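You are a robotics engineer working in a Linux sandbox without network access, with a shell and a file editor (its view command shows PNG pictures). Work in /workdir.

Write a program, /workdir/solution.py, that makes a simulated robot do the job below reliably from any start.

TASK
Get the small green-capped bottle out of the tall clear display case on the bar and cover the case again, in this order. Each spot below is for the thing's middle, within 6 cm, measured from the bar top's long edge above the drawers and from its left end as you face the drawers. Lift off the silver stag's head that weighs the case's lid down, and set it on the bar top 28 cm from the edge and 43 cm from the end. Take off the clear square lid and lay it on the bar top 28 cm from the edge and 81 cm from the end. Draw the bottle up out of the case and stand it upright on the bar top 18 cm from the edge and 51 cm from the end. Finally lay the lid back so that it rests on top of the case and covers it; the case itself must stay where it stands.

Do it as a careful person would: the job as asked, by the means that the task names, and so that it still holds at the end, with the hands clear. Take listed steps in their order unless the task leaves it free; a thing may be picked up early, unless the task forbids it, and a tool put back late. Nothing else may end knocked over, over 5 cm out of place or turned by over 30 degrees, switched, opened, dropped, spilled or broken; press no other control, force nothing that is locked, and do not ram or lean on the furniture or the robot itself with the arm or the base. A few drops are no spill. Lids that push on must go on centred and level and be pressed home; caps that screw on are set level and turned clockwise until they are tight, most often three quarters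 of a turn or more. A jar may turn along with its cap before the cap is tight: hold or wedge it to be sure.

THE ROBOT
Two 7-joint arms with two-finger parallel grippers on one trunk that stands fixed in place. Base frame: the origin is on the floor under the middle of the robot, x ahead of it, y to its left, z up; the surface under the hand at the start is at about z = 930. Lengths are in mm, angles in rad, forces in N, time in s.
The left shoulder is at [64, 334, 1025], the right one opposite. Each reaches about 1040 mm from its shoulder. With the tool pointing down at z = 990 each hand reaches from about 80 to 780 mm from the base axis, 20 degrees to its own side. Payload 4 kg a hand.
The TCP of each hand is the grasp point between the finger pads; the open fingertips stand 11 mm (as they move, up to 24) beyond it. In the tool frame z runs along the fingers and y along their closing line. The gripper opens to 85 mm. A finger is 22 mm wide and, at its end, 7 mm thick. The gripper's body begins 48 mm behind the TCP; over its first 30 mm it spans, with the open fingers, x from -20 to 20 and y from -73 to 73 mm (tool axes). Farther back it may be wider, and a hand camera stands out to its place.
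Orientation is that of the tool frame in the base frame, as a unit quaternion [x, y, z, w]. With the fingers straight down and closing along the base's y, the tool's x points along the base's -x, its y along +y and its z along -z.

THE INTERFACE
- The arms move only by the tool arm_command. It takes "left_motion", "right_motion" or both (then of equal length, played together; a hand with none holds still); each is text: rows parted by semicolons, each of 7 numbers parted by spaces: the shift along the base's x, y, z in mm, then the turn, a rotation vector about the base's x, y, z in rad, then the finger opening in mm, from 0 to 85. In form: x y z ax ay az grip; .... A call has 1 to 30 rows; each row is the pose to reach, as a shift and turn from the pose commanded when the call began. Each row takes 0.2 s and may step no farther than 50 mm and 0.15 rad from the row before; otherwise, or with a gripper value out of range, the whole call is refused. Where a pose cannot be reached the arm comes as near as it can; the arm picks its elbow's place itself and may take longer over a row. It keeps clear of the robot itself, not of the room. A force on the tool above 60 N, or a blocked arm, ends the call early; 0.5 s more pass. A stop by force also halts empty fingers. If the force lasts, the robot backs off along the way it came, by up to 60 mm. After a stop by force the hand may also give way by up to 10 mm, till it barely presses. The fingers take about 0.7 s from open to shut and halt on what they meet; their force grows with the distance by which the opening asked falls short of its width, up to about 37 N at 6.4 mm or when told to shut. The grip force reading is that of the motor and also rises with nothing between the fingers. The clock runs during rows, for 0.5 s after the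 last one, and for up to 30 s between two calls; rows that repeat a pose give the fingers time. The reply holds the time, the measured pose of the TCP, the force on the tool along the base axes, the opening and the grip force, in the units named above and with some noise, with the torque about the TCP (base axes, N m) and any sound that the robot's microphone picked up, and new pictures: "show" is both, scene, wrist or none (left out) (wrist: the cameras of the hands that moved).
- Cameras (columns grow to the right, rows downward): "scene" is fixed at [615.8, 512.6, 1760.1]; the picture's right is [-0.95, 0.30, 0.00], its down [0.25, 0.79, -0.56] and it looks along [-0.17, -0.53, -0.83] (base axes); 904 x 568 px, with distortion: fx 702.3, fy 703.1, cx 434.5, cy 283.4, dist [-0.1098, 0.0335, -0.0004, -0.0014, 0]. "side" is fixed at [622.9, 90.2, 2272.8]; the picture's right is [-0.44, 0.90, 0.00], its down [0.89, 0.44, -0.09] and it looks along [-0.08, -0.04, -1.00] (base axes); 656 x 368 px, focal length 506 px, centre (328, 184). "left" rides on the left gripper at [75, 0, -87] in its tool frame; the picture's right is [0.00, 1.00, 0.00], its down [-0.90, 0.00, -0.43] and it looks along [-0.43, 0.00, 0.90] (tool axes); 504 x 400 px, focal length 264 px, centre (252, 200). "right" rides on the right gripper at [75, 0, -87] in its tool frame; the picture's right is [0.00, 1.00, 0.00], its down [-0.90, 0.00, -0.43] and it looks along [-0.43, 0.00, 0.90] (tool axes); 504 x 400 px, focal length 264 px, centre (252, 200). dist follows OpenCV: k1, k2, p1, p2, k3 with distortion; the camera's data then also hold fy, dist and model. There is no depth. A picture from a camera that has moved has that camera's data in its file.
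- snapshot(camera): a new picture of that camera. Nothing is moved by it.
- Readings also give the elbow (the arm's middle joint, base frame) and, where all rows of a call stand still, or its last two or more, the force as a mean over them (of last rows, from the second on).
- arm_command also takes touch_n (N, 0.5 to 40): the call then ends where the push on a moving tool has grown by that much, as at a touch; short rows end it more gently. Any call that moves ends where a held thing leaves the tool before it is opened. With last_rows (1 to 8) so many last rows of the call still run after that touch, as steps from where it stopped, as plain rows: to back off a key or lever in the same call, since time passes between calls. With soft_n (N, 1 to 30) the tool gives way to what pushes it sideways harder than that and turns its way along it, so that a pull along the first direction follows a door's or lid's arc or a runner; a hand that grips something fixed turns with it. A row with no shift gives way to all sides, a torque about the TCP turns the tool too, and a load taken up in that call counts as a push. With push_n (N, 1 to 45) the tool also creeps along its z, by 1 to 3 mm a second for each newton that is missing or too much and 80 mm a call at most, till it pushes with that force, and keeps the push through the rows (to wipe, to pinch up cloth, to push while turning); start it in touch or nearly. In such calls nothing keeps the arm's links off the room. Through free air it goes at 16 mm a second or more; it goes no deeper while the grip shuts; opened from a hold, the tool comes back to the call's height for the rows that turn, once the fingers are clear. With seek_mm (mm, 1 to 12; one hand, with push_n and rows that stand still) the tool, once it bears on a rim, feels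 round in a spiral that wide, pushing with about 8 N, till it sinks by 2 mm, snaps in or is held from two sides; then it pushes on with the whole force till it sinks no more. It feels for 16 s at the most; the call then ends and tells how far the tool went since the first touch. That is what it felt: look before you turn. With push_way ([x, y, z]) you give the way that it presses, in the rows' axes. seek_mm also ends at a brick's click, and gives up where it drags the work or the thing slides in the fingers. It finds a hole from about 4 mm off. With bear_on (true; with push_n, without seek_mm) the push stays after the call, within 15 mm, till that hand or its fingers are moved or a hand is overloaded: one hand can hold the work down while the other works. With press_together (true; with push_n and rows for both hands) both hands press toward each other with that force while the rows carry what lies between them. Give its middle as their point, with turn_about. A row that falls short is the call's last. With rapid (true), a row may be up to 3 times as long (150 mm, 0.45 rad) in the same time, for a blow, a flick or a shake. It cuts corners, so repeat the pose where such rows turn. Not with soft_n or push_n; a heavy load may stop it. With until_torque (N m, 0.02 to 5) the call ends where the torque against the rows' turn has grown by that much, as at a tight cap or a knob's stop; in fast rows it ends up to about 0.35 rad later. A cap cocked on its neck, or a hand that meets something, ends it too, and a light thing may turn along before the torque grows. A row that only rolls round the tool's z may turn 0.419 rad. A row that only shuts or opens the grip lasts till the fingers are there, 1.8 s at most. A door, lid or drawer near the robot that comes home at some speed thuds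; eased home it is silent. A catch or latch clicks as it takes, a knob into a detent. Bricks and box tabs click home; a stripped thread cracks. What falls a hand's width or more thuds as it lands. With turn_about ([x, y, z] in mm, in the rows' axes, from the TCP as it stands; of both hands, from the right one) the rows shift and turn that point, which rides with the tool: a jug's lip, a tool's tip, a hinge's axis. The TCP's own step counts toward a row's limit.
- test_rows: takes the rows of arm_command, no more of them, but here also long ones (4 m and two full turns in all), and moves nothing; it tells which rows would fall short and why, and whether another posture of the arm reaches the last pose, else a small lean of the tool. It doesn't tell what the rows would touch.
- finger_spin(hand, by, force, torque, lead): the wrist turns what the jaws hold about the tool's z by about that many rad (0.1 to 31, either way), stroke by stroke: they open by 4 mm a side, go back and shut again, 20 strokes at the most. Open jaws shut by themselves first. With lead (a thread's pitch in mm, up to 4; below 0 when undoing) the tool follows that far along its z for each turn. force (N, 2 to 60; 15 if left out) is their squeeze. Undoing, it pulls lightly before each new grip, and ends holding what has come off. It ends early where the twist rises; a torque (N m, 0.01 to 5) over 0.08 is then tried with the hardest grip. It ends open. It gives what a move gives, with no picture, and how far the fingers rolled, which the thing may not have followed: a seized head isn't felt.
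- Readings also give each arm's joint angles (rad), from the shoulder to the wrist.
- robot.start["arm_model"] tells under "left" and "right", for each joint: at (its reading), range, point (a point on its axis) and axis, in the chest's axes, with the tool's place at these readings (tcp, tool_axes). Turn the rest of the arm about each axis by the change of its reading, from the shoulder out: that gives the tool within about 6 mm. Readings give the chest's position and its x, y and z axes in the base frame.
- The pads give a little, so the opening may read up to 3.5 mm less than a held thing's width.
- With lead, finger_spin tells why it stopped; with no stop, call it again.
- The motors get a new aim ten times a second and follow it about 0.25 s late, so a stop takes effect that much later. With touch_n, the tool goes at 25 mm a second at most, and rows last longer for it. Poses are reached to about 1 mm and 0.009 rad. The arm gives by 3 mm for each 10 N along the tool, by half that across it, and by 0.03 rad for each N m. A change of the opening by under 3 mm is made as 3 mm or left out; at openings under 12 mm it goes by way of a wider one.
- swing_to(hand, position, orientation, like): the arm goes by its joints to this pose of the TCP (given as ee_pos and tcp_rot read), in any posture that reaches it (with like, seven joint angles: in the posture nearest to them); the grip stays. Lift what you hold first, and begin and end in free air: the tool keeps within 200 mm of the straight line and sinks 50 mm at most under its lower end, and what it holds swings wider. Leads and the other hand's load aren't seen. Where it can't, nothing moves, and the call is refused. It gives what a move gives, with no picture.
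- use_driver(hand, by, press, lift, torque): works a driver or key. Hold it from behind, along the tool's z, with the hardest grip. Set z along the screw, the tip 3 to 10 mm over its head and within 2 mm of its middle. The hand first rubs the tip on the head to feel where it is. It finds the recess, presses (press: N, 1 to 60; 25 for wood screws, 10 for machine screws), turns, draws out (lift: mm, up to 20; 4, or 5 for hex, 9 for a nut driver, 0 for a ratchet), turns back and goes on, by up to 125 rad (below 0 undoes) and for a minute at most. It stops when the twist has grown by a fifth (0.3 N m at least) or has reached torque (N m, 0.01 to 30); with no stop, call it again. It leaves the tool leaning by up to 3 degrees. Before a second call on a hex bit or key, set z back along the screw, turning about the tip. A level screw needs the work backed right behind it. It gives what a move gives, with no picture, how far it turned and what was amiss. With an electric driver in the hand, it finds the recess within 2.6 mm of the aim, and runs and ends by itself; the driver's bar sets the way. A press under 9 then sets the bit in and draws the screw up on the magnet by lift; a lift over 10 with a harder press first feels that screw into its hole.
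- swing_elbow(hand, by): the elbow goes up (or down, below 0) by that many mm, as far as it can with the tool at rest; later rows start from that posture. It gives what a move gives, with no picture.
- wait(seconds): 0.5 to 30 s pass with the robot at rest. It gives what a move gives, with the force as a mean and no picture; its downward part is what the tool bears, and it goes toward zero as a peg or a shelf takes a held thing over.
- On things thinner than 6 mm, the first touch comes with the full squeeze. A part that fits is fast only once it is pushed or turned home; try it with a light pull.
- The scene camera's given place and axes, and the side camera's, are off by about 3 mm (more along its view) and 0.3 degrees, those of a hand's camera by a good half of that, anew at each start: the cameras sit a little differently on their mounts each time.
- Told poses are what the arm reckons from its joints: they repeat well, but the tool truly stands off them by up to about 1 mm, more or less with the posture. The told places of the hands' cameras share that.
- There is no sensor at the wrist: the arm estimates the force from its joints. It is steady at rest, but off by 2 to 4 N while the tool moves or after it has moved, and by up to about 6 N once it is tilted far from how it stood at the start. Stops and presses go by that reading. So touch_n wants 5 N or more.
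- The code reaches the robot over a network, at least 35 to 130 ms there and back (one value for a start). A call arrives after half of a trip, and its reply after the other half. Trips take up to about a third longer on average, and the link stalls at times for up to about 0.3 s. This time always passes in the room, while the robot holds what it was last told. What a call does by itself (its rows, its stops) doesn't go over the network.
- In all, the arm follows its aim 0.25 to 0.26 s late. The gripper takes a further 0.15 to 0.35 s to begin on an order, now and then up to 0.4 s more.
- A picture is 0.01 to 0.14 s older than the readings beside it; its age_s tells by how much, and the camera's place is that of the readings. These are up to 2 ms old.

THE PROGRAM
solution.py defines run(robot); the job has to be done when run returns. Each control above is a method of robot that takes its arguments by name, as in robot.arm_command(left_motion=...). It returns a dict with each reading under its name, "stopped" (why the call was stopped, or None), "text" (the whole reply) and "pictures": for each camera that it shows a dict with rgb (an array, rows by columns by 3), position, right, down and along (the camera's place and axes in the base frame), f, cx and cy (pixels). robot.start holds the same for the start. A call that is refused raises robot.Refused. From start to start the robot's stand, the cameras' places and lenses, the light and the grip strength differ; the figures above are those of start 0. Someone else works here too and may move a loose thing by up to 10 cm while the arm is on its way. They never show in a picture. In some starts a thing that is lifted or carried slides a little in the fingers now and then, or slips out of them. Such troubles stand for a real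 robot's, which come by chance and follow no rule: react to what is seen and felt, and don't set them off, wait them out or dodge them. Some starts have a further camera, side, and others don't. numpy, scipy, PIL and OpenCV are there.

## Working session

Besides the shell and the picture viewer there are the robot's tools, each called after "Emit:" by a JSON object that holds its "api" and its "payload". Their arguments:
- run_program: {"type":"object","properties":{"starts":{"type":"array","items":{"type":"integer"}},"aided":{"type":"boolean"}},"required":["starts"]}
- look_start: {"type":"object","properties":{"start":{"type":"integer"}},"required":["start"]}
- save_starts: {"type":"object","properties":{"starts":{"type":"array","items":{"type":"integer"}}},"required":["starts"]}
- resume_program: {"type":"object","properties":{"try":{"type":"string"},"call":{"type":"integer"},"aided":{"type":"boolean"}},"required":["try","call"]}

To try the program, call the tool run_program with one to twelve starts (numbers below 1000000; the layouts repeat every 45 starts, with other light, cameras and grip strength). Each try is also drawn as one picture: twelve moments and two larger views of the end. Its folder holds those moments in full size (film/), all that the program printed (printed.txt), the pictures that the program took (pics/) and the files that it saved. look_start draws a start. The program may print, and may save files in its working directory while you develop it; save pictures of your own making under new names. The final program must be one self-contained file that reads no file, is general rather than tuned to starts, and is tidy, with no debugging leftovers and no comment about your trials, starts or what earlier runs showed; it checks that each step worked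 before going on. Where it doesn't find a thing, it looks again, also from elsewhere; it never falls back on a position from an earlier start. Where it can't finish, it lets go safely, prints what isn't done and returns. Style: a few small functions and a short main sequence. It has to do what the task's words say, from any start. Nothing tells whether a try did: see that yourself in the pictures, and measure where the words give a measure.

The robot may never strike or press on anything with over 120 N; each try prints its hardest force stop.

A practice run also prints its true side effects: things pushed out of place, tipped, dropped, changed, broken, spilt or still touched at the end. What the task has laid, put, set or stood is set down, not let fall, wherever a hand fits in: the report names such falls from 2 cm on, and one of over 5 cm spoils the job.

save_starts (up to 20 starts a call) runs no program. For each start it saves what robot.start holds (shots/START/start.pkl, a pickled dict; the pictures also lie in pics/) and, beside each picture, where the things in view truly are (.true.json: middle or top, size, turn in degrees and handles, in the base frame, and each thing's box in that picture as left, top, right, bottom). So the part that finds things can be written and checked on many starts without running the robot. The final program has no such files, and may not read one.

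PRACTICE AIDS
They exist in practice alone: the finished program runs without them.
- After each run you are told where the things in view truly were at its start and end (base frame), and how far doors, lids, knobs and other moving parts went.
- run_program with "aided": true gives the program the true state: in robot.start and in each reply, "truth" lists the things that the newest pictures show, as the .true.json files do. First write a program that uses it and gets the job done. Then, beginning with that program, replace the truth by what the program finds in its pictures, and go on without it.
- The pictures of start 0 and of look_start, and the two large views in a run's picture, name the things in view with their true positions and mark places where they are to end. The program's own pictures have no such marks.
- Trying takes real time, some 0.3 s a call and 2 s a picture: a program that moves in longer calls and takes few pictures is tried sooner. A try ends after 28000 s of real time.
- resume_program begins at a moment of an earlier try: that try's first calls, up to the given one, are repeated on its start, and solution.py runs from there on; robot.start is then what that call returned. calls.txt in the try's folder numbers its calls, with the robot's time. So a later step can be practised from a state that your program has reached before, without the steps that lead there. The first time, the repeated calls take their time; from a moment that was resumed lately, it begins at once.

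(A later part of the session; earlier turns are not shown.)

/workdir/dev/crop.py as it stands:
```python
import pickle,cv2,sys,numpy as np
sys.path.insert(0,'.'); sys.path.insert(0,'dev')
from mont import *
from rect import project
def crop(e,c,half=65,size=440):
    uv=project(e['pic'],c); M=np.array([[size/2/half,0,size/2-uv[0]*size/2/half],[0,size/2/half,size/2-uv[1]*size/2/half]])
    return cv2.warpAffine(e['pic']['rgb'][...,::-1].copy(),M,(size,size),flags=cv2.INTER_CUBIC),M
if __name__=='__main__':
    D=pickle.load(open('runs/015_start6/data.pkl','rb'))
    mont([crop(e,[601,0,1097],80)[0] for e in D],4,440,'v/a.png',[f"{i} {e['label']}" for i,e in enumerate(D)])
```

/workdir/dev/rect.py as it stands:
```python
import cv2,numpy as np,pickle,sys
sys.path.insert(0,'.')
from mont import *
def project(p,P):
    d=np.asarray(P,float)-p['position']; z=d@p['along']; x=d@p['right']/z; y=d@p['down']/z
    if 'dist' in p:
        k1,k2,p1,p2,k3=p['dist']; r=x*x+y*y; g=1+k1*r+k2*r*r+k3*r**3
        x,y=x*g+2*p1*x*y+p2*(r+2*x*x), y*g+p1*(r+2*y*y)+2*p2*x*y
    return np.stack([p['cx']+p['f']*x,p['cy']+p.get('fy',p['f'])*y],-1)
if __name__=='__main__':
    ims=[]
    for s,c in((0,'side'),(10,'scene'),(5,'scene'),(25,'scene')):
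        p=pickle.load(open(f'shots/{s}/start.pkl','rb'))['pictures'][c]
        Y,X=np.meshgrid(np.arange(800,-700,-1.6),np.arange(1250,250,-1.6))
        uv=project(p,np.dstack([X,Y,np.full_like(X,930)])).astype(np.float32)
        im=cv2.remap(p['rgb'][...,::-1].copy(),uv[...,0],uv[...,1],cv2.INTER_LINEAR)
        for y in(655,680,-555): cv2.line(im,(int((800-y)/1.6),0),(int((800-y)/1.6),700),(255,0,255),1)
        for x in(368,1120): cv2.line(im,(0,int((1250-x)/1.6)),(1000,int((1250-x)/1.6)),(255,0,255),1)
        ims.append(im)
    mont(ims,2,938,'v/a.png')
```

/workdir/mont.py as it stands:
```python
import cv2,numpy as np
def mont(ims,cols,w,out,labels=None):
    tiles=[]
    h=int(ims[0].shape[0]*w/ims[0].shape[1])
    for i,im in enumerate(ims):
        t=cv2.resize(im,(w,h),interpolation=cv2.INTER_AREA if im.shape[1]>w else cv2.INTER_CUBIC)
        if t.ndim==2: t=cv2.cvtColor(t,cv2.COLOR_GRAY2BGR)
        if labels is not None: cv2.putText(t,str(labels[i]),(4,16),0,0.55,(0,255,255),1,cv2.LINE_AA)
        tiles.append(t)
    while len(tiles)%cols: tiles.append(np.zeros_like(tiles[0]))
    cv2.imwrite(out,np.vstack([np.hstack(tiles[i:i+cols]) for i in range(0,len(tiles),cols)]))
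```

```bash
cd /workdir && cat > dev/lib4.py <<'E'
import numpy as np, pickle
from scipy.spatial.transform import Rotation as Rot
np.set_printoptions(precision=1, suppress=True, linewidth=200)
LEAN=np.radians(25); q=-np.pi/2
class Trouble(Exception): pass
class Lost(Trouble): pass
def attitude(heading, lean):
    return Rot.from_euler('yz', [-lean, heading]).as_matrix() @ np.diag([1.0, -1.0, -1.0])
def tip(w): return np.sqrt(57.15**2 - (37.6 - (85 - w) / 2)**2) - 31.5
def tcp_for(point, heading, w, lean=LEAN):
    return np.asarray(point, float) - attitude(heading, lean) @ np.array([-11, 0, tip(w)])
def wrap(a,p=np.pi/2): return (a+p/2)%p-p/2
DATA=[]
NAMES=dict(stag='stag head pourer',lid='display case lid',case='clear display case',bottle='green-capped bottle')
class Hand:
    def __init__(s, robot, name):
        s.robot, s.name, s.last, s.grip = robot, name, robot.start, 85.0
        s.heading, s.lean = (-np.pi if name=='left' else np.pi), 0.0
        s.aim, s.R = s.pos, s.rot; s.watch=None; s.prev=None
    def rd(s, k): return np.array(s.last[s.name + '_' + k])
    @property
    def pos(s): return s.rd('ee_pos')
    @property
    def rot(s): return Rot.from_quat(s.rd('tcp_rot')).as_matrix()
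    def text(s, poses):
        return {s.name+'_motion':'; '.join(' '.join('%.4f' % v for v in np.r_[p-s.aim, Rot.from_matrix(R@s.R.T).as_rotvec(), s.grip]) for p,R in poses)}
    def truth(s): return {k:t for k,n in NAMES.items() for t in s.last.get('truth',[]) if t['name']==n}
    def go(s, pos, heading=None, lean=None, grip=None, step=40, hold=0, **kw):
        if grip is not None: s.grip=grip
        a=np.r_[s.aim,s.heading,s.lean]; b=np.r_[pos, s.heading if heading is None else heading, s.lean if lean is None else lean]
        n=int(max(1,np.ceil(np.linalg.norm((b-a)[:3])/step),np.ceil(np.linalg.norm((b-a)[3:])/0.13)))
        way=[a+(b-a)*(i+1)/n for i in range(n)]+[b]*hold
        for i in range(0,len(way),20):
            s.last=s.robot.arm_command(**s.text([(w[:3],attitude(*w[3:])) for w in way[i:i+20]]),**kw)
            w=way[i:i+20][-1]; s.heading,s.lean=w[3:]; s.aim,s.R=w[:3],attitude(*w[3:])
            if s.last['stopped'] or 'out of reach' in s.last['text']: s.aim,s.R=s.pos,s.rot; break
        st=s.last['stopped'] or ''
        if (st and 'changed by' not in st) or 'heard' in s.last['text'] or 'reach' in s.last['text'] or (not st and np.linalg.norm(s.pos-pos)>3):
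            print('go %s t=%.1f pos %s err %.1f f %s w %.1f gf %.1f %s' % (s.name[0], s.last['time'], s.pos, np.linalg.norm(s.pos-pos), s.rd('ft_force'), s.rd('grip_width'), s.rd('grip_force'), st[:70]), *[l[:150] for l in s.last['text'].split('\n') if 'heard' in l or 'reach' in l])
        if s.watch and s.watch in s.truth():
            t=s.truth()[s.watch]; now=np.r_[np.array(t['centre'])-s.pos,t['tilt'],s.rd('grip_width'),s.rd('grip_force')/5]
            if s.prev is None or np.abs(now-s.prev).max()>1.6:
                print('  %s t=%.1f at %s rel %s yaw %s tilt %s w %.1f gf %.1f'%(s.watch,s.last['time'],s.pos,now[:3],t['yaw'],t['tilt'],now[4],now[5]*5)); s.prev=now
        if 'left the tool' in st: s.watch=None; s.robot.wait(seconds=2); s.see('LOST',say=True); s.see('LOST','scene',say=True); raise Lost('lost')
        if not st and np.linalg.norm(s.pos-pos)>6 and 'touch_n' not in kw: raise Trouble('short')
    def by(s,d,**kw): s.go(s.aim+d,**kw)
    def fingers(s,g): s.go(s.aim,grip=g,hold=2)
    def hold(s,what): s.watch,s.prev=what,None
    def see(s,label,cam=None,say=False):
        r=s.robot.snapshot(camera=cam or s.name)
        T={t['name']:t for t in r['truth'] if 'centre' in t}
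        DATA.append(dict(label=label,pic=r['pictures'][cam or s.name],truth=T,pos=s.pos,rot=s.rot,w=s.rd('grip_width'),hand=s.name))
        if say: print('  --',label,'; '.join('%s %s y%s t%s'%(k,np.array(T[n]['centre']),T[n]['yaw'],T[n]['tilt']) for k,n in NAMES.items() if n in T))
        return {k:(np.array(T[n]['centre']),np.radians(T[n]['yaw'])) for k,n in NAMES.items() if n in T}
E
cat dev/lib4.py > solution.py; cat >> solution.py <<'E'
def run(robot):
    L=Hand(robot,'left'); L.heading,L.lean,L.grip=q,LEAN,32
    c=np.array([650,50,1073.]); ln=np.radians(62)
    try:
        g=tcp_for(c+[0.5,18,2],q,16,ln)
        L.go(g+[0,30,18],q,ln,28); L.see('stag near')
        L.go(g,step=6,touch_n=8); L.see('stag near'); L.by([0,0,-6],step=0.8,touch_n=6); L.by([0,0,1]); print(L.pos-g)
        L.hold('stag'); L.fingers(0); L.see('stag held')
        L.by([0,0,15],step=8); p=L.aim
        for i in range(1,11): L.go(p+[0,19*i,0],step=19)
        for i in range(1,8): L.go(p+[0,190,-21*i],step=21)
        L.see('stag held')
        L.by([0,0,-18],step=1.5,touch_n=7); L.hold(None); L.fingers(28); L.by([0,30,18]); L.see('stag down',say=True)
    except Trouble as e: print(e)
    pickle.dump(DATA,open('data.pkl','wb'))
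E
sed -n 1,8p runs/011_start0/calls.txt
```

```text
1 3.5 s arm_command
2 3.7 s snapshot
3 6.7 s arm_command
4 6.8 s snapshot
5 8.4 s arm_command
6 8.5 s snapshot
7 9.9 s arm_command
8 11.1 s arm_command
```

Emit:
{"api": "resume_program", "payload": {"try": "runs/011_start0", "call": 5, "aided": true}}

```text
start 0: the program ran to its end; ended at 37 s after 31 calls; force stops 0; side effects: none; picture: runs/016_start0/film.png
truly, at the start (base frame, mm): stag head pourer middle [652.0, 49.0, 1099.0], turned 0.0 degrees; bar top top [748.0, 50.0, 930.0], turned -90.0 degrees; display case lid middle [650.0, 50.0, 1070.0], turned 0.0 degrees; clear display case middle [650.0, 50.0, 1000.0], turned 0.0 degrees
truly, at the end (base frame, mm): stag head pourer middle [650.0, 237.0, 956.0], turned 0.0 degrees; bar top top [748.0, 50.0, 930.0], turned -90.0 degrees; display case lid middle [651.0, 49.0, 1070.0], turned 0.0 degrees; clear display case middle [650.0, 50.0, 1000.0], turned 0.0 degrees; top left bar cupboard drawer middle [621.0, 350.0, 777.0], slid to 0.0 (shut 0.0, open 455.0); footed glass middle [968.0, 398.0, 988.0], turned -90.0 degrees; ice cube middle [911.0, 103.0, 1020.0], turned -155.0 degrees; second left bar cupboard drawer middle [621.0, 350.0, 634.0], slid to 0.0 (shut 0.0, open 455.0); mixing glass middle [931.0, 113.0, 1005.0], turned -90.0 degrees; ice cube middle [931.0, 112.0, 1035.0], turned -52.0 degrees; ice cube middle [940.0, 93.0, 1019.0], turned -63.0 degrees
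truly, parts that move: top left bar cupboard drawer slides from 0 (shut) to 455 (open) mm: 0 at the start, 0 to 0 on the way, 0 at the end; second left bar cupboard drawer slides from 0 (shut) to 455 (open) mm: 0 at the start, 0 to 0 on the way, 0 at the end
[-0.1 -0.  -3.7]
  stag t=17.4 at [ 649.5   85.2 1093.4] rel [  0.5 -37.2   5.6] yaw 3.0 tilt 1 w 15.9 gf 36.7
  -- stag down stag [650. 237. 956.] y0.0 t1; lid [ 651.   49. 1070.] y0.0 t0; case [ 650.   50. 1000.] y0.0 t0
```

```bash
cd /workdir && cat > dev/t9.py <<'E'
def carry(H,to,n,**kw):
    a=H.aim
    for i in range(1,n+1): H.go(a+(np.asarray(to)-a)*i/n,step=25,**kw)
def stag(L,c):
    L.go(c+[0,45,85],q,LEAN,28); T=L.see('stag far')
    s,yaw=T['stag']; ln=np.radians(62)
    g=tcp_for([s[0]-1.5,s[1]+19,1074],q,16,ln)
    L.go(g+[0,30,18],q,ln); L.see('stag near')
    L.go(g,step=6); L.by([0,0,-7],step=0.8,touch_n=6); L.by([0,0,1.5])
    L.hold('stag'); L.fingers(0); L.see('stag held'); g=L.aim
    L.by([0,0,15],step=8)
    carry(L,g+[0,190,15],3); carry(L,g+[0,190,-133],2); L.see('stag held')
    L.by([0,0,-18],step=1.5,touch_n=7); L.hold(None); L.fingers(28)
    L.by([0,35,22],step=15); L.see('stag down')
    L.go(g+[0,215,-40],q,LEAN); L.see('stag down')
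    L.by([-20,0,70])
def lid_off(R,c):
    R.go(c+[-31,0,70],0.0,LEAN,85); T=R.see('lid on case')
    l,yaw=T['lid']; g=tcp_for([l[0]-4,l[1],1062],0,74)
    R.go(g+[0,0,20]); R.go(g,step=8); R.fingers(77); R.hold('lid'); R.fingers(60); R.see('lid held')
    R.by([0,0,20],step=4)
    carry(R,g+[0,-195,20],3); carry(R,g+[0,-195,-124],2)
    R.by([0,0,-18],step=1.5,touch_n=7); R.hold(None); R.fingers(85)
    R.by([-30,0,60],step=20); R.see('lid on bar')
def bottle(L,c):
    L.go(c+[-31,0,70],0.0,LEAN,grip=32); T=L.see('bottle in case')
    b=T['bottle'][0]; g=tcp_for([b[0]-4,b[1],1040],0,20)
    L.go(g+[0,0,40]); L.see('bottle in case')
    L.go(g,step=5,touch_n=8)
    L.fingers(24); L.hold('bottle'); L.fingers(0)
    L.by([0,0,20],step=5)
    L.go(g+[0,0,125],step=15); L.see('bottle held')
    d=np.array([-100,105,0])
    carry(L,g+d+[0,0,125],2); carry(L,g+d+[0,0,-17],2); L.see('bottle held')
    L.by([0,0,-20],step=1.5,touch_n=7); L.hold(None); L.fingers(50)
    L.by([-30,0,70],step=15); L.see('bottle on bar')
def lid_on(R,c):
    R.go(c+[-31,-195,20],0.0,LEAN,85); T=R.see('lid on bar')
    l,yaw=T['lid']; R.go(l+[-31,0,60]); T=R.see('lid on bar')
    l,yaw=T['lid']; yaw=wrap(yaw)
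    g=tcp_for([l[0]-4*np.cos(yaw),l[1]-4*np.sin(yaw),934],yaw,85)
    R.go(g+[0,0,15],yaw); R.go(g,step=8); R.by([0,0,-10],step=1,touch_n=6); R.by([0,0,3.5])
    R.fingers(77); R.hold('lid'); R.fingers(60); R.see('lid held'); g=R.aim
    R.go(g+[0,0,155],0.0,step=25); T=R.see('lid held')
    off=T['lid'][0]-R.pos
    carry(R,c-off+[0,0,15],3); T=R.see('lid held')
    off=T['lid'][0]-R.pos; c=np.r_[T['case'][0][:2],1070]
    R.go(c-off+[0,0,6],step=25)
    R.by([0,0,-12],step=1,touch_n=6); R.hold(None)
    R.fingers(85); R.go(c+[-31,0,70],step=15); R.see('lid on case')
def step(f,H,c,n=1):
    for i in range(n):
        try: f(H,c); return True
        except Trouble as e:
            print('TROUBLE',f.__name__,e); H.go(np.r_[H.pos[:2],1150],lean=LEAN,grip=85)
def job(robot):
    L=Hand(robot,'left'); R=Hand(robot,'right')
    c=np.array([t for t in robot.start['truth'] if t['name']==NAMES['case']][0]['centre']); c[2]=1070
    R.go([400,-350,1180],0.0,LEAN); R.see('bar')
    L.go([470,540,1180],0.0,LEAN); L.see('bar')
    L.go([470,200,1180],0.0,LEAN); L.see('bar')
    step(stag,L,c)
    L.go([c[0]-180,c[1]+260,1180],0.0)
    step(lid_off,R,c); R.go([480,-280,1150])
    step(bottle,L,c); L.go(L.pos+[-60,130,70],grip=85)
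    step(lid_on,R,c,3)
    R.go([480,-280,1150])
def run(robot):
    try: job(robot)
    except Trouble as e: print('TROUBLE',e)
    pickle.dump(DATA,open('data.pkl','wb'))
E
cat dev/lib4.py dev/t9.py > solution.py
```

```text
(no output)
```

Emit:
{"api": "run_program", "payload": {"starts": [0,12,18,24,31,37,43,105], "aided": true}}

```text
start 0: the program ran to its end; ended at 129 s after 93 calls; force stops 0; side effects: none; picture: runs/017_start0/film.png
truly, at the start (base frame, mm): stag head pourer middle [652.0, 49.0, 1099.0], turned 0.0 degrees; bar top top [748.0, 50.0, 930.0], turned -90.0 degrees; display case lid middle [650.0, 50.0, 1070.0], turned 0.0 degrees; clear display case middle [650.0, 50.0, 1000.0], turned 0.0 degrees
truly, at the end (base frame, mm): stag head pourer middle [650.0, 238.0, 956.0], turned -2.0 degrees; bar top top [748.0, 50.0, 930.0], turned -90.0 degrees; display case lid middle [650.0, 50.0, 1070.0], turned 0.0 degrees; green-capped bottle middle [550.0, 156.0, 976.0], turned -90.0 degrees; clear display case middle [650.0, 50.0, 1000.0], turned 0.0 degrees; green bottle cap middle [550.0, 156.0, 1023.0], turned -90.0 degrees; hip flask cap middle [872.0, -393.0, 1022.0], turned -102.0 degrees; round hip flask middle [872.0, -393.0, 977.0], turned -102.0 degrees
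truly, parts that move: gift box lid turns from 0 (shut) to 170 (open) degrees: -0 at the start, -0 to -0 on the way, -0 at the end
go l t=25.0 pos [ 650.3   85.8 1092.8] err 4.1 f [-4.   3.3  5.8] w 28.1 gf 0.0 
go l t=28.0 pos [ 650.5   86.2 1093.3] err 3.2 f [-2.6  3.2  5.5] w 15.9 gf 37.5 
  stag t=28.0 at [ 650.5   86.2 1093.3] rel [ -1.5 -38.2   5.7] yaw -3.0 tilt 1 w 15.9 gf 37.5
  lid t=55.3 at [ 648.9   49.5 1081.9] rel [  1.1   0.5 -11.9] yaw 0.0 tilt 0 w 74.0 gf 37.0
  bottle t=81.0 at [ 645.1   50.1 1067.8] rel [  4.9  -1.1 -62.8] yaw -90.0 tilt 0 w 21.2 gf 36.6
  lid t=112.1 at [ 649.8 -145.5  948.2] rel [ -0.8   0.5 -15.2] yaw 0.0 tilt 0 w 74.0 gf 36.5

start 12: the program ran to its end; ended at 121 s after 93 calls; force stops 0; side effects: none; picture: runs/017_start12/film.png
truly, at the start (base frame, mm): stag head pourer middle [602.0, -51.0, 1099.0], turned 0.0 degrees; bar top top [697.0, -50.0, 930.0], turned -90.0 degrees; display case lid middle [600.0, -50.0, 1070.0], turned 0.0 degrees; clear display case middle [600.0, -50.0, 1000.0], turned 0.0 degrees
truly, at the end (base frame, mm): stag head pourer middle [601.0, 139.0, 956.0], turned 2.0 degrees; bar top top [697.0, -50.0, 930.0], turned -90.0 degrees; display case lid middle [600.0, -49.0, 1070.0], turned 0.0 degrees; green-capped bottle middle [500.0, 56.0, 976.0], turned -90.0 degrees; clear display case middle [600.0, -49.0, 1000.0], turned 0.0 degrees; green bottle cap middle [500.0, 56.0, 1023.0], turned -90.0 degrees; hip flask cap middle [822.0, -493.0, 1022.0], turned -102.0 degrees; round hip flask middle [822.0, -493.0, 977.0], turned -102.0 degrees
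truly, parts that move: right bar cupboard drawer slides from 0 (shut) to 455 (open) mm: 0 at the start, 0 to 0 on the way, 0 at the end; second left bar cupboard drawer slides from 0 (shut) to 455 (open) mm: 0 at the start, 0 to 0 on the way, 0 at the end; atomiser button slides from 0 (shut) to 4 (open) mm: -0 at the start, -0 to -0 on the way, -0 at the end; gift box lid turns from 0 (shut) to 170 (open) degrees: -0 at the start, -0 to -0 on the way, -0 at the end
  stag t=28.0 at [ 600.5  -15.1 1094.4] rel [  0.5 -35.9   4.6] yaw 2.0 tilt 1 w 16.0 gf 34.3
  lid t=54.7 at [ 599.   -49.8 1081.7] rel [  1.    0.8 -11.7] yaw 0.0 tilt 0 w 73.9 gf 33.9
  bottle t=78.9 at [ 594.8  -49.3 1066.7] rel [  5.2   0.3 -61.7] yaw -90.0 tilt 0 w 21.1 gf 33.6
  lid t=107.3 at [ 602.2 -244.4  948.8] rel [ -1.2   1.4 -15.8] yaw 0.0 tilt 0 w 73.9 gf 34.1

start 18: the program ran to its end; ended at 134 s after 109 calls; force stops 0; side effects: none; picture: runs/017_start18/film.png
truly, at the start (base frame, mm): stag head pourer middle [552.0, -1.0, 1099.0], turned 0.0 degrees; bar top top [647.0, 0.0, 930.0], turned -90.0 degrees; display case lid middle [550.0, 0.0, 1070.0], turned 0.0 degrees; clear display case middle [550.0, 0.0, 1000.0], turned 0.0 degrees
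truly, at the end (base frame, mm): stag head pourer middle [551.0, 188.0, 956.0], turned 3.0 degrees; bar top top [647.0, 0.0, 930.0], turned -90.0 degrees; display case lid middle [550.0, -1.0, 1070.0], turned 0.0 degrees; green-capped bottle middle [450.0, 105.0, 976.0], turned -90.0 degrees; clear display case middle [550.0, 0.0, 1000.0], turned 0.0 degrees; green bottle cap middle [450.0, 105.0, 1023.0], turned -90.0 degrees; hip flask cap middle [772.0, -443.0, 1022.0], turned -102.0 degrees; round hip flask middle [772.0, -443.0, 977.0], turned -102.0 degrees; gift box lid middle [842.0, -402.0, 1053.0], turned to -0.0 degrees (shut 0.0, open 170.0); cream gift box middle [844.0, -404.0, 991.0], turned -49.0 degrees; sample bottle cap middle [800.0, -545.0, 1038.0], turned -90.0 degrees; playing card box middle [871.0, -361.0, 975.0], turned -49.0 degrees; julep strainer middle [879.0, -195.0, 941.0], turned -94.0 degrees
truly, parts that move: gift box lid turns from 0 (shut) to 170 (open) degrees: -0 at the start, -0 to -0 on the way, -0 at the end
  stag t=26.4 at [ 550.3   35.5 1094.7] rel [ -0.3 -36.5   4.3] yaw 3.0 tilt 1 w 16.1 gf 40.0
  lid t=51.9 at [ 549.    -0.  1081.2] rel [  1.    0.  -11.2] yaw 0.0 tilt 0 w 73.9 gf 40.3
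  lid t=54.7 at [ 549.1  -65.  1101. ] rel [  1.9   0.  -11. ] yaw 0.0 tilt 1 w 73.9 gf 26.1
  lid t=55.9 at [ 549.  -129.9 1101.7] rel [  2.   -0.1 -11.7] yaw 0.0 tilt 1 w 73.9 gf 40.2
  bottle t=76.0 at [ 545.1    0.1 1068.5] rel [  4.9  -0.1 -63.5] yaw -90.0 tilt 0 w 21.1 gf 39.7
  lid t=103.5 at [ 505.  -115.4  948.4] rel [ -1.    0.4 -15.4] yaw 2.0 tilt 0 w 73.9 gf 39.7
go r t=105.1 pos [ 505.  -115.4 1065.1] err 37.9 f [ 0.1 -1.   0.1] w 60.5 gf 0.0 stopped in row 6 (right hand): the held thing left the tool; the comma
  lid t=105.1 at [ 505.  -115.4 1065.1] rel [  -1.     1.4 -132.1] yaw -10.0 tilt 0 w 60.5 gf 0.0
  -- LOST stag [551. 188. 956.] y3.0 t1; lid [ 504. -114.  933.] y-10.0 t0; case [ 550.    0. 1000.] y0.0 t0; bottle [450. 105. 976.] y-90.0 t0
  -- LOST stag [551. 188. 956.] y3.0 t1; lid [ 504. -114.  933.] y-10.0 t0; case [ 550.    0. 1000.] y0.0 t0; bottle [450. 105. 976.] y-90.0 t0
TROUBLE lid_on lost
  lid t=120.2 at [ 505.1 -113.8  948.3] rel [ -1.1   0.8 -15.3] yaw -10.0 tilt 0 w 73.9 gf 39.8

start 24: the program ran to its end; ended at 126 s after 93 calls; force stops 0; side effects: none; picture: runs/017_start24/film.png
truly, at the start (base frame, mm): stag head pourer middle [652.0, -1.0, 1099.0], turned 0.0 degrees; bar top top [747.0, 0.0, 930.0], turned -90.0 degrees; display case lid middle [650.0, 0.0, 1070.0], turned 0.0 degrees; clear display case middle [650.0, 0.0, 1000.0], turned 0.0 degrees
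truly, at the end (base frame, mm): stag head pourer middle [650.0, 188.0, 956.0], turned 0.0 degrees; bar top top [747.0, 0.0, 930.0], turned -90.0 degrees; display case lid middle [650.0, 0.0, 1070.0], turned 0.0 degrees; green-capped bottle middle [551.0, 104.0, 976.0], turned -90.0 degrees; clear display case middle [650.0, 0.0, 1000.0], turned 0.0 degrees; green bottle cap middle [551.0, 104.0, 1023.0], turned -90.0 degrees; hip flask cap middle [872.0, -443.0, 1022.0], turned -102.0 degrees
truly, parts that move: atomiser button slides from 0 (shut) to 4 (open) mm: -0 at the start, -0 to -0 on the way, -0 at the end; gift box lid turns from 0 (shut) to 170 (open) degrees: -0 at the start, -0 to -0 on the way, -0 at the end
  stag t=28.9 at [ 650.4   35.1 1095. ] rel [  0.6 -36.1   4. ] yaw 2.0 tilt 1 w 15.9 gf 38.6
  stag t=38.7 at [650.2 225.  952. ] rel [  0.8 -36.    5. ] yaw 0.0 tilt 3 w 15.5 gf 38.6
  lid t=56.4 at [ 649.1   -0.3 1081.4] rel [  0.9   1.3 -11.4] yaw 0.0 tilt 0 w 74.0 gf 39.0
  bottle t=82.0 at [ 645.     0.9 1068.6] rel [  5.    0.1 -63.6] yaw -90.0 tilt 0 w 21.1 gf 38.9
  lid t=111.7 at [ 652.  -193.7  948.3] rel [ -2.    0.7 -15.3] yaw 0.0 tilt 0 w 74.0 gf 38.0

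start 31: the program ran to its end; ended at 127 s after 93 calls; force stops 0; side effects: none; picture: runs/017_start31/film.png
truly, at the start (base frame, mm): stag head pourer middle [602.0, -1.0, 1099.0], turned 0.0 degrees; bar top top [697.0, 0.0, 930.0], turned -90.0 degrees; display case lid middle [600.0, 0.0, 1070.0], turned 0.0 degrees; clear display case middle [600.0, 0.0, 1000.0], turned 0.0 degrees
truly, at the end (base frame, mm): stag head pourer middle [601.0, 189.0, 956.0], turned 2.0 degrees; bar top top [697.0, 0.0, 930.0], turned -90.0 degrees; display case lid middle [601.0, 1.0, 1070.0], turned 0.0 degrees; green-capped bottle middle [500.0, 105.0, 976.0], turned -90.0 degrees; clear display case middle [600.0, 0.0, 1000.0], turned 0.0 degrees; green bottle cap middle [500.0, 105.0, 1023.0], turned -90.0 degrees; round hip flask middle [822.0, -443.0, 977.0], turned -102.0 degrees
truly, parts that move: right bar cupboard drawer slides from 0 (shut) to 455 (open) mm: 0 at the start, 0 to 0 on the way, 0 at the end; atomiser button slides from 0 (shut) to 4 (open) mm: -0 at the start, -0 to -0 on the way, -0 at the end
  stag t=29.1 at [ 600.4   35.  1094.5] rel [  0.6 -36.    4.5] yaw 3.0 tilt 1 w 16.1 gf 39.1
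  lid t=55.9 at [ 599.7   -0.4 1081.3] rel [  0.3   0.4 -11.3] yaw 0.0 tilt 0 w 73.9 gf 38.3
  bottle t=81.1 at [ 595.3    0.4 1068.6] rel [  4.7  -0.4 -63.6] yaw -90.0 tilt 0 w 21.1 gf 39.0
  lid t=112.0 at [ 546.8 -189.   948.2] rel [ -1.8   1.  -15.2] yaw 0.0 tilt 0 w 73.9 gf 38.5

start 37: the program ran to its end; ended at 129 s after 93 calls; force stops 0; side effects: none; picture: runs/017_start37/film.png
truly, at the start (base frame, mm): stag head pourer middle [552.0, -1.0, 1099.0], turned 0.0 degrees; bar top top [647.0, 0.0, 930.0], turned -90.0 degrees; display case lid middle [550.0, 0.0, 1070.0], turned 0.0 degrees; clear display case middle [550.0, 0.0, 1000.0], turned 0.0 degrees
truly, at the end (base frame, mm): stag head pourer middle [551.0, 188.0, 956.0], turned 2.0 degrees; bar top top [647.0, 0.0, 930.0], turned -90.0 degrees; display case lid middle [550.0, 0.0, 1070.0], turned 0.0 degrees; green-capped bottle middle [451.0, 104.0, 976.0], turned -90.0 degrees; clear display case middle [550.0, 0.0, 1000.0], turned 0.0 degrees; green bottle cap middle [451.0, 104.0, 1023.0], turned -90.0 degrees; hip flask cap middle [772.0, -443.0, 1022.0], turned -102.0 degrees; round hip flask middle [772.0, -443.0, 977.0], turned -102.0 degrees; gift box lid middle [842.0, -402.0, 1053.0], turned to -0.0 degrees (shut 0.0, open 170.0); cream gift box middle [844.0, -404.0, 991.0], turned -49.0 degrees; sample bottle cap middle [800.0, -545.0, 1038.0], turned -90.0 degrees; playing card box middle [871.0, -361.0, 975.0], turned -49.0 degrees; julep strainer middle [879.0, -195.0, 941.0], turned -94.0 degrees
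truly, parts that move: gift box lid turns from 0 (shut) to 170 (open) degrees: -0 at the start, -0 to -0 on the way, -0 at the end
  stag t=28.3 at [ 550.5   35.4 1094.8] rel [  0.5 -36.4   4.2] yaw 2.0 tilt 1 w 16.0 gf 39.2
  lid t=57.1 at [ 549.2    0.3 1081.8] rel [  0.8  -0.3 -11.8] yaw 0.0 tilt 0 w 74.1 gf 38.9
  bottle t=81.7 at [ 545.1    0.5 1068.1] rel [  4.9  -0.5 -63.1] yaw -90.0 tilt 1 w 21.1 gf 38.8
  lid t=112.8 at [ 551.2 -194.4  949. ] rel [ -1.2   0.4 -16. ] yaw 0.0 tilt 0 w 74.1 gf 38.7

start 43: the program ran to its end; ended at 125 s after 93 calls; force stops 0; side effects: none; picture: runs/017_start43/film.png
truly, at the start (base frame, mm): stag head pourer middle [652.0, -1.0, 1099.0], turned 0.0 degrees; bar top top [747.0, 0.0, 930.0], turned -90.0 degrees; display case lid middle [650.0, 0.0, 1070.0], turned 0.0 degrees; clear display case middle [650.0, 0.0, 1000.0], turned 0.0 degrees
truly, at the end (base frame, mm): stag head pourer middle [651.0, 189.0, 956.0], turned 2.0 degrees; bar top top [747.0, 0.0, 930.0], turned -90.0 degrees; display case lid middle [649.0, 0.0, 1070.0], turned 0.0 degrees; green-capped bottle middle [550.0, 104.0, 976.0], turned -90.0 degrees; clear display case middle [650.0, 0.0, 1000.0], turned 0.0 degrees; green bottle cap middle [550.0, 104.0, 1023.0], turned -90.0 degrees; hip flask cap middle [872.0, -443.0, 1022.0], turned -102.0 degrees
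truly, parts that move: atomiser button slides from 0 (shut) to 4 (open) mm: -0 at the start, -0 to -0 on the way, -0 at the end; gift box lid turns from 0 (shut) to 170 (open) degrees: -0 at the start, -0 to -0 on the way, -0 at the end
  stag t=30.4 at [ 650.7   35.3 1095.4] rel [  0.3 -36.3   3.6] yaw 2.0 tilt 1 w 15.6 gf 34.3
  lid t=56.4 at [ 649.3   -0.2 1081.5] rel [  0.7   0.2 -11.5] yaw 0.0 tilt 0 w 74.1 gf 34.6
  bottle t=80.2 at [ 645.2   -0.3 1067.7] rel [  4.8   0.3 -62.7] yaw -90.0 tilt 0 w 21.3 gf 34.8
  lid t=109.6 at [ 651.1 -195.2  948.4] rel [ -1.1   0.2 -15.4] yaw 0.0 tilt 0 w 74.1 gf 35.2

start 105: the program ran to its end; ended at 126 s after 93 calls; force stops 0; side effects: none; picture: runs/017_start105/film.png
truly, at the start (base frame, mm): stag head pourer middle [652.0, 49.0, 1099.0], turned 0.0 degrees; bar top top [748.0, 50.0, 930.0], turned -90.0 degrees; display case lid middle [650.0, 50.0, 1070.0], turned 0.0 degrees; clear display case middle [650.0, 50.0, 1000.0], turned 0.0 degrees
truly, at the end (base frame, mm): stag head pourer middle [650.0, 238.0, 956.0], turned 2.0 degrees; bar top top [748.0, 50.0, 930.0], turned -90.0 degrees; display case lid middle [651.0, 49.0, 1072.0], turned 0.0 degrees; green-capped bottle middle [550.0, 155.0, 976.0], turned -90.0 degrees; clear display case middle [650.0, 50.0, 1000.0], turned 0.0 degrees; green bottle cap middle [550.0, 155.0, 1023.0], turned -90.0 degrees
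  stag t=28.7 at [ 650.2   85.6 1095.5] rel [ -0.2 -36.6   3.5] yaw 2.0 tilt 1 w 15.8 gf 40.1
  stag t=39.0 at [650.8 275.5 952.1] rel [  0.2 -36.5   4.9] yaw 2.0 tilt 3 w 15.8 gf 40.1
  lid t=56.1 at [ 649.7   49.7 1081.1] rel [  0.3   1.3 -11.1] yaw 0.0 tilt 0 w 73.9 gf 39.6
  bottle t=81.4 at [ 644.8   49.7 1067.8] rel [  5.2   0.3 -62.8] yaw -90.0 tilt 0 w 21.1 gf 39.9
  lid t=111.5 at [ 651.4 -144.1  948.5] rel [ -0.4   1.1 -15.5] yaw 0.0 tilt 0 w 73.9 gf 39.6
```

```bash
cd /workdir && python3 - <<'E'
import pickle,cv2,sys,glob
sys.path.insert(0,'.')
from mont import *
ims=[];lab=[]
for s in (12,18,24,31,37,43,105):
    D=pickle.load(open(f'runs/017_start{s}/data.pkl','rb'))
    if s==12: print([(i,e['label']) for i,e in enumerate(D)], D[0]['pic'].keys())
    print(s,[(round(e['pic']['f']),e['pic']['rgb'].shape,'dist' in e['pic']) for e in D[:2]])
    lb=[i for i,e in enumerate(D) if e['label']=='lid on bar']; lh=[i for i,e in enumerate(D) if e['label']=='lid held']
    for i in (1,2,3,lb[1],lh[-1]):
        ims.append(cv2.resize(D[i]['pic']['rgb'][...,::-1],(504,400))); lab.append(f"{s}:{i} {D[i]['label']}")
mont(ims,5,330,'v/a.png',lab)
E
```

```text
[(0, 'bar'), (1, 'bar'), (2, 'bar'), (3, 'stag far'), (4, 'stag near'), (5, 'stag held'), (6, 'stag held'), (7, 'stag down'), (8, 'stag down'), (9, 'lid on case'), (10, 'lid held'), (11, 'lid on bar'), (12, 'bottle in case'), (13, 'bottle in case'), (14, 'bottle held'), (15, 'bottle held'), (16, 'bottle on bar'), (17, 'lid on bar'), (18, 'lid on bar'), (19, 'lid held'), (20, 'lid held'), (21, 'lid held'), (22, 'lid on case')] dict_keys(['position', 'right', 'down', 'along', 'f', 'cx', 'cy', 'age_s', 'rgb'])
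12 [(264, (400, 504, 3), False), (264, (400, 504, 3), False)]
18 [(264, (400, 504, 3), False), (264, (400, 504, 3), False)]
24 [(264, (400, 504, 3), False), (264, (400, 504, 3), False)]
31 [(264, (400, 504, 3), False), (264, (400, 504, 3), False)]
37 [(264, (400, 504, 3), False), (264, (400, 504, 3), False)]
43 [(264, (400, 504, 3), False), (264, (400, 504, 3), False)]
105 [(264, (400, 504, 3), False), (264, (400, 504, 3), False)]
```

View /workdir/v/a.png

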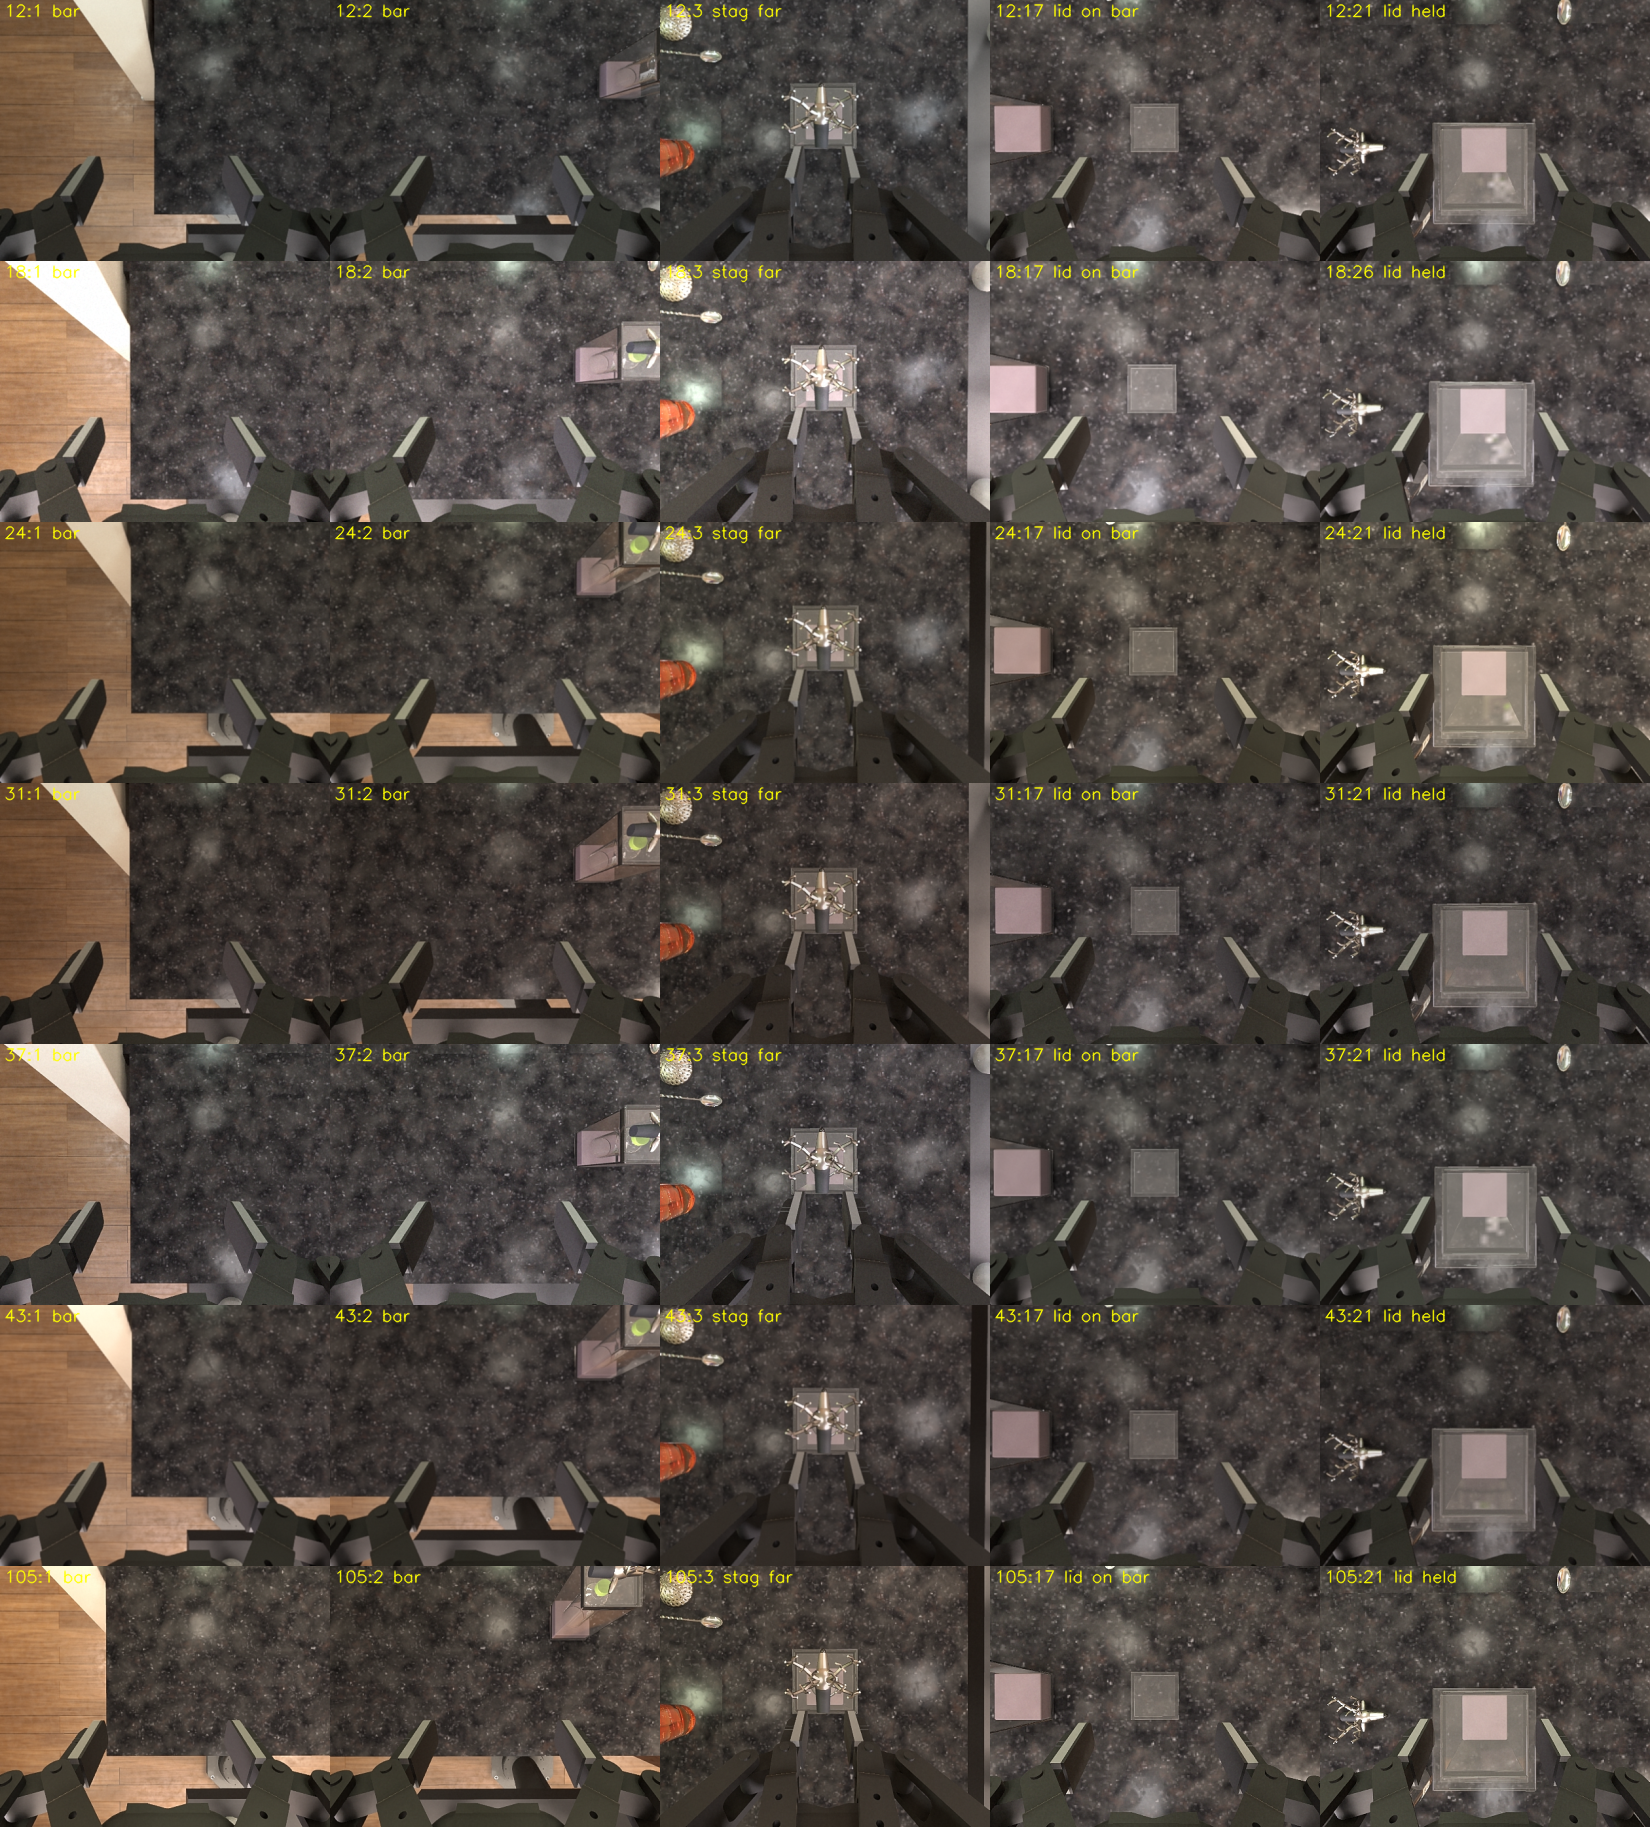

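```bash
cd /workdir && python3 - <<'E'
import pickle,cv2,sys,glob
sys.path.insert(0,'.');sys.path.insert(0,'dev')
from mont import *
from crop import crop
ims=[];lab=[]
for s in (24,37):
    D=pickle.load(open(f'runs/017_start{s}/data.pkl','rb'))
    for i,n,h in ((12,'clear display case',75),(9,'display case lid',75),(20,'display case lid',100),(21,'display case lid',100)):
        c=np.array(D[i]['truth'][n]['centre']); 
        if 'case'==n[-4:]: c[2]=1070
        ims.append(np.clip(crop(D[i],c,h,440)[0]*1.5,0,255).astype(np.uint8)); lab.append(f"{s}:{i} {D[i]['label']}")
mont(ims,4,440,'v/a.png',lab)
E
```

```text
(no output)
```

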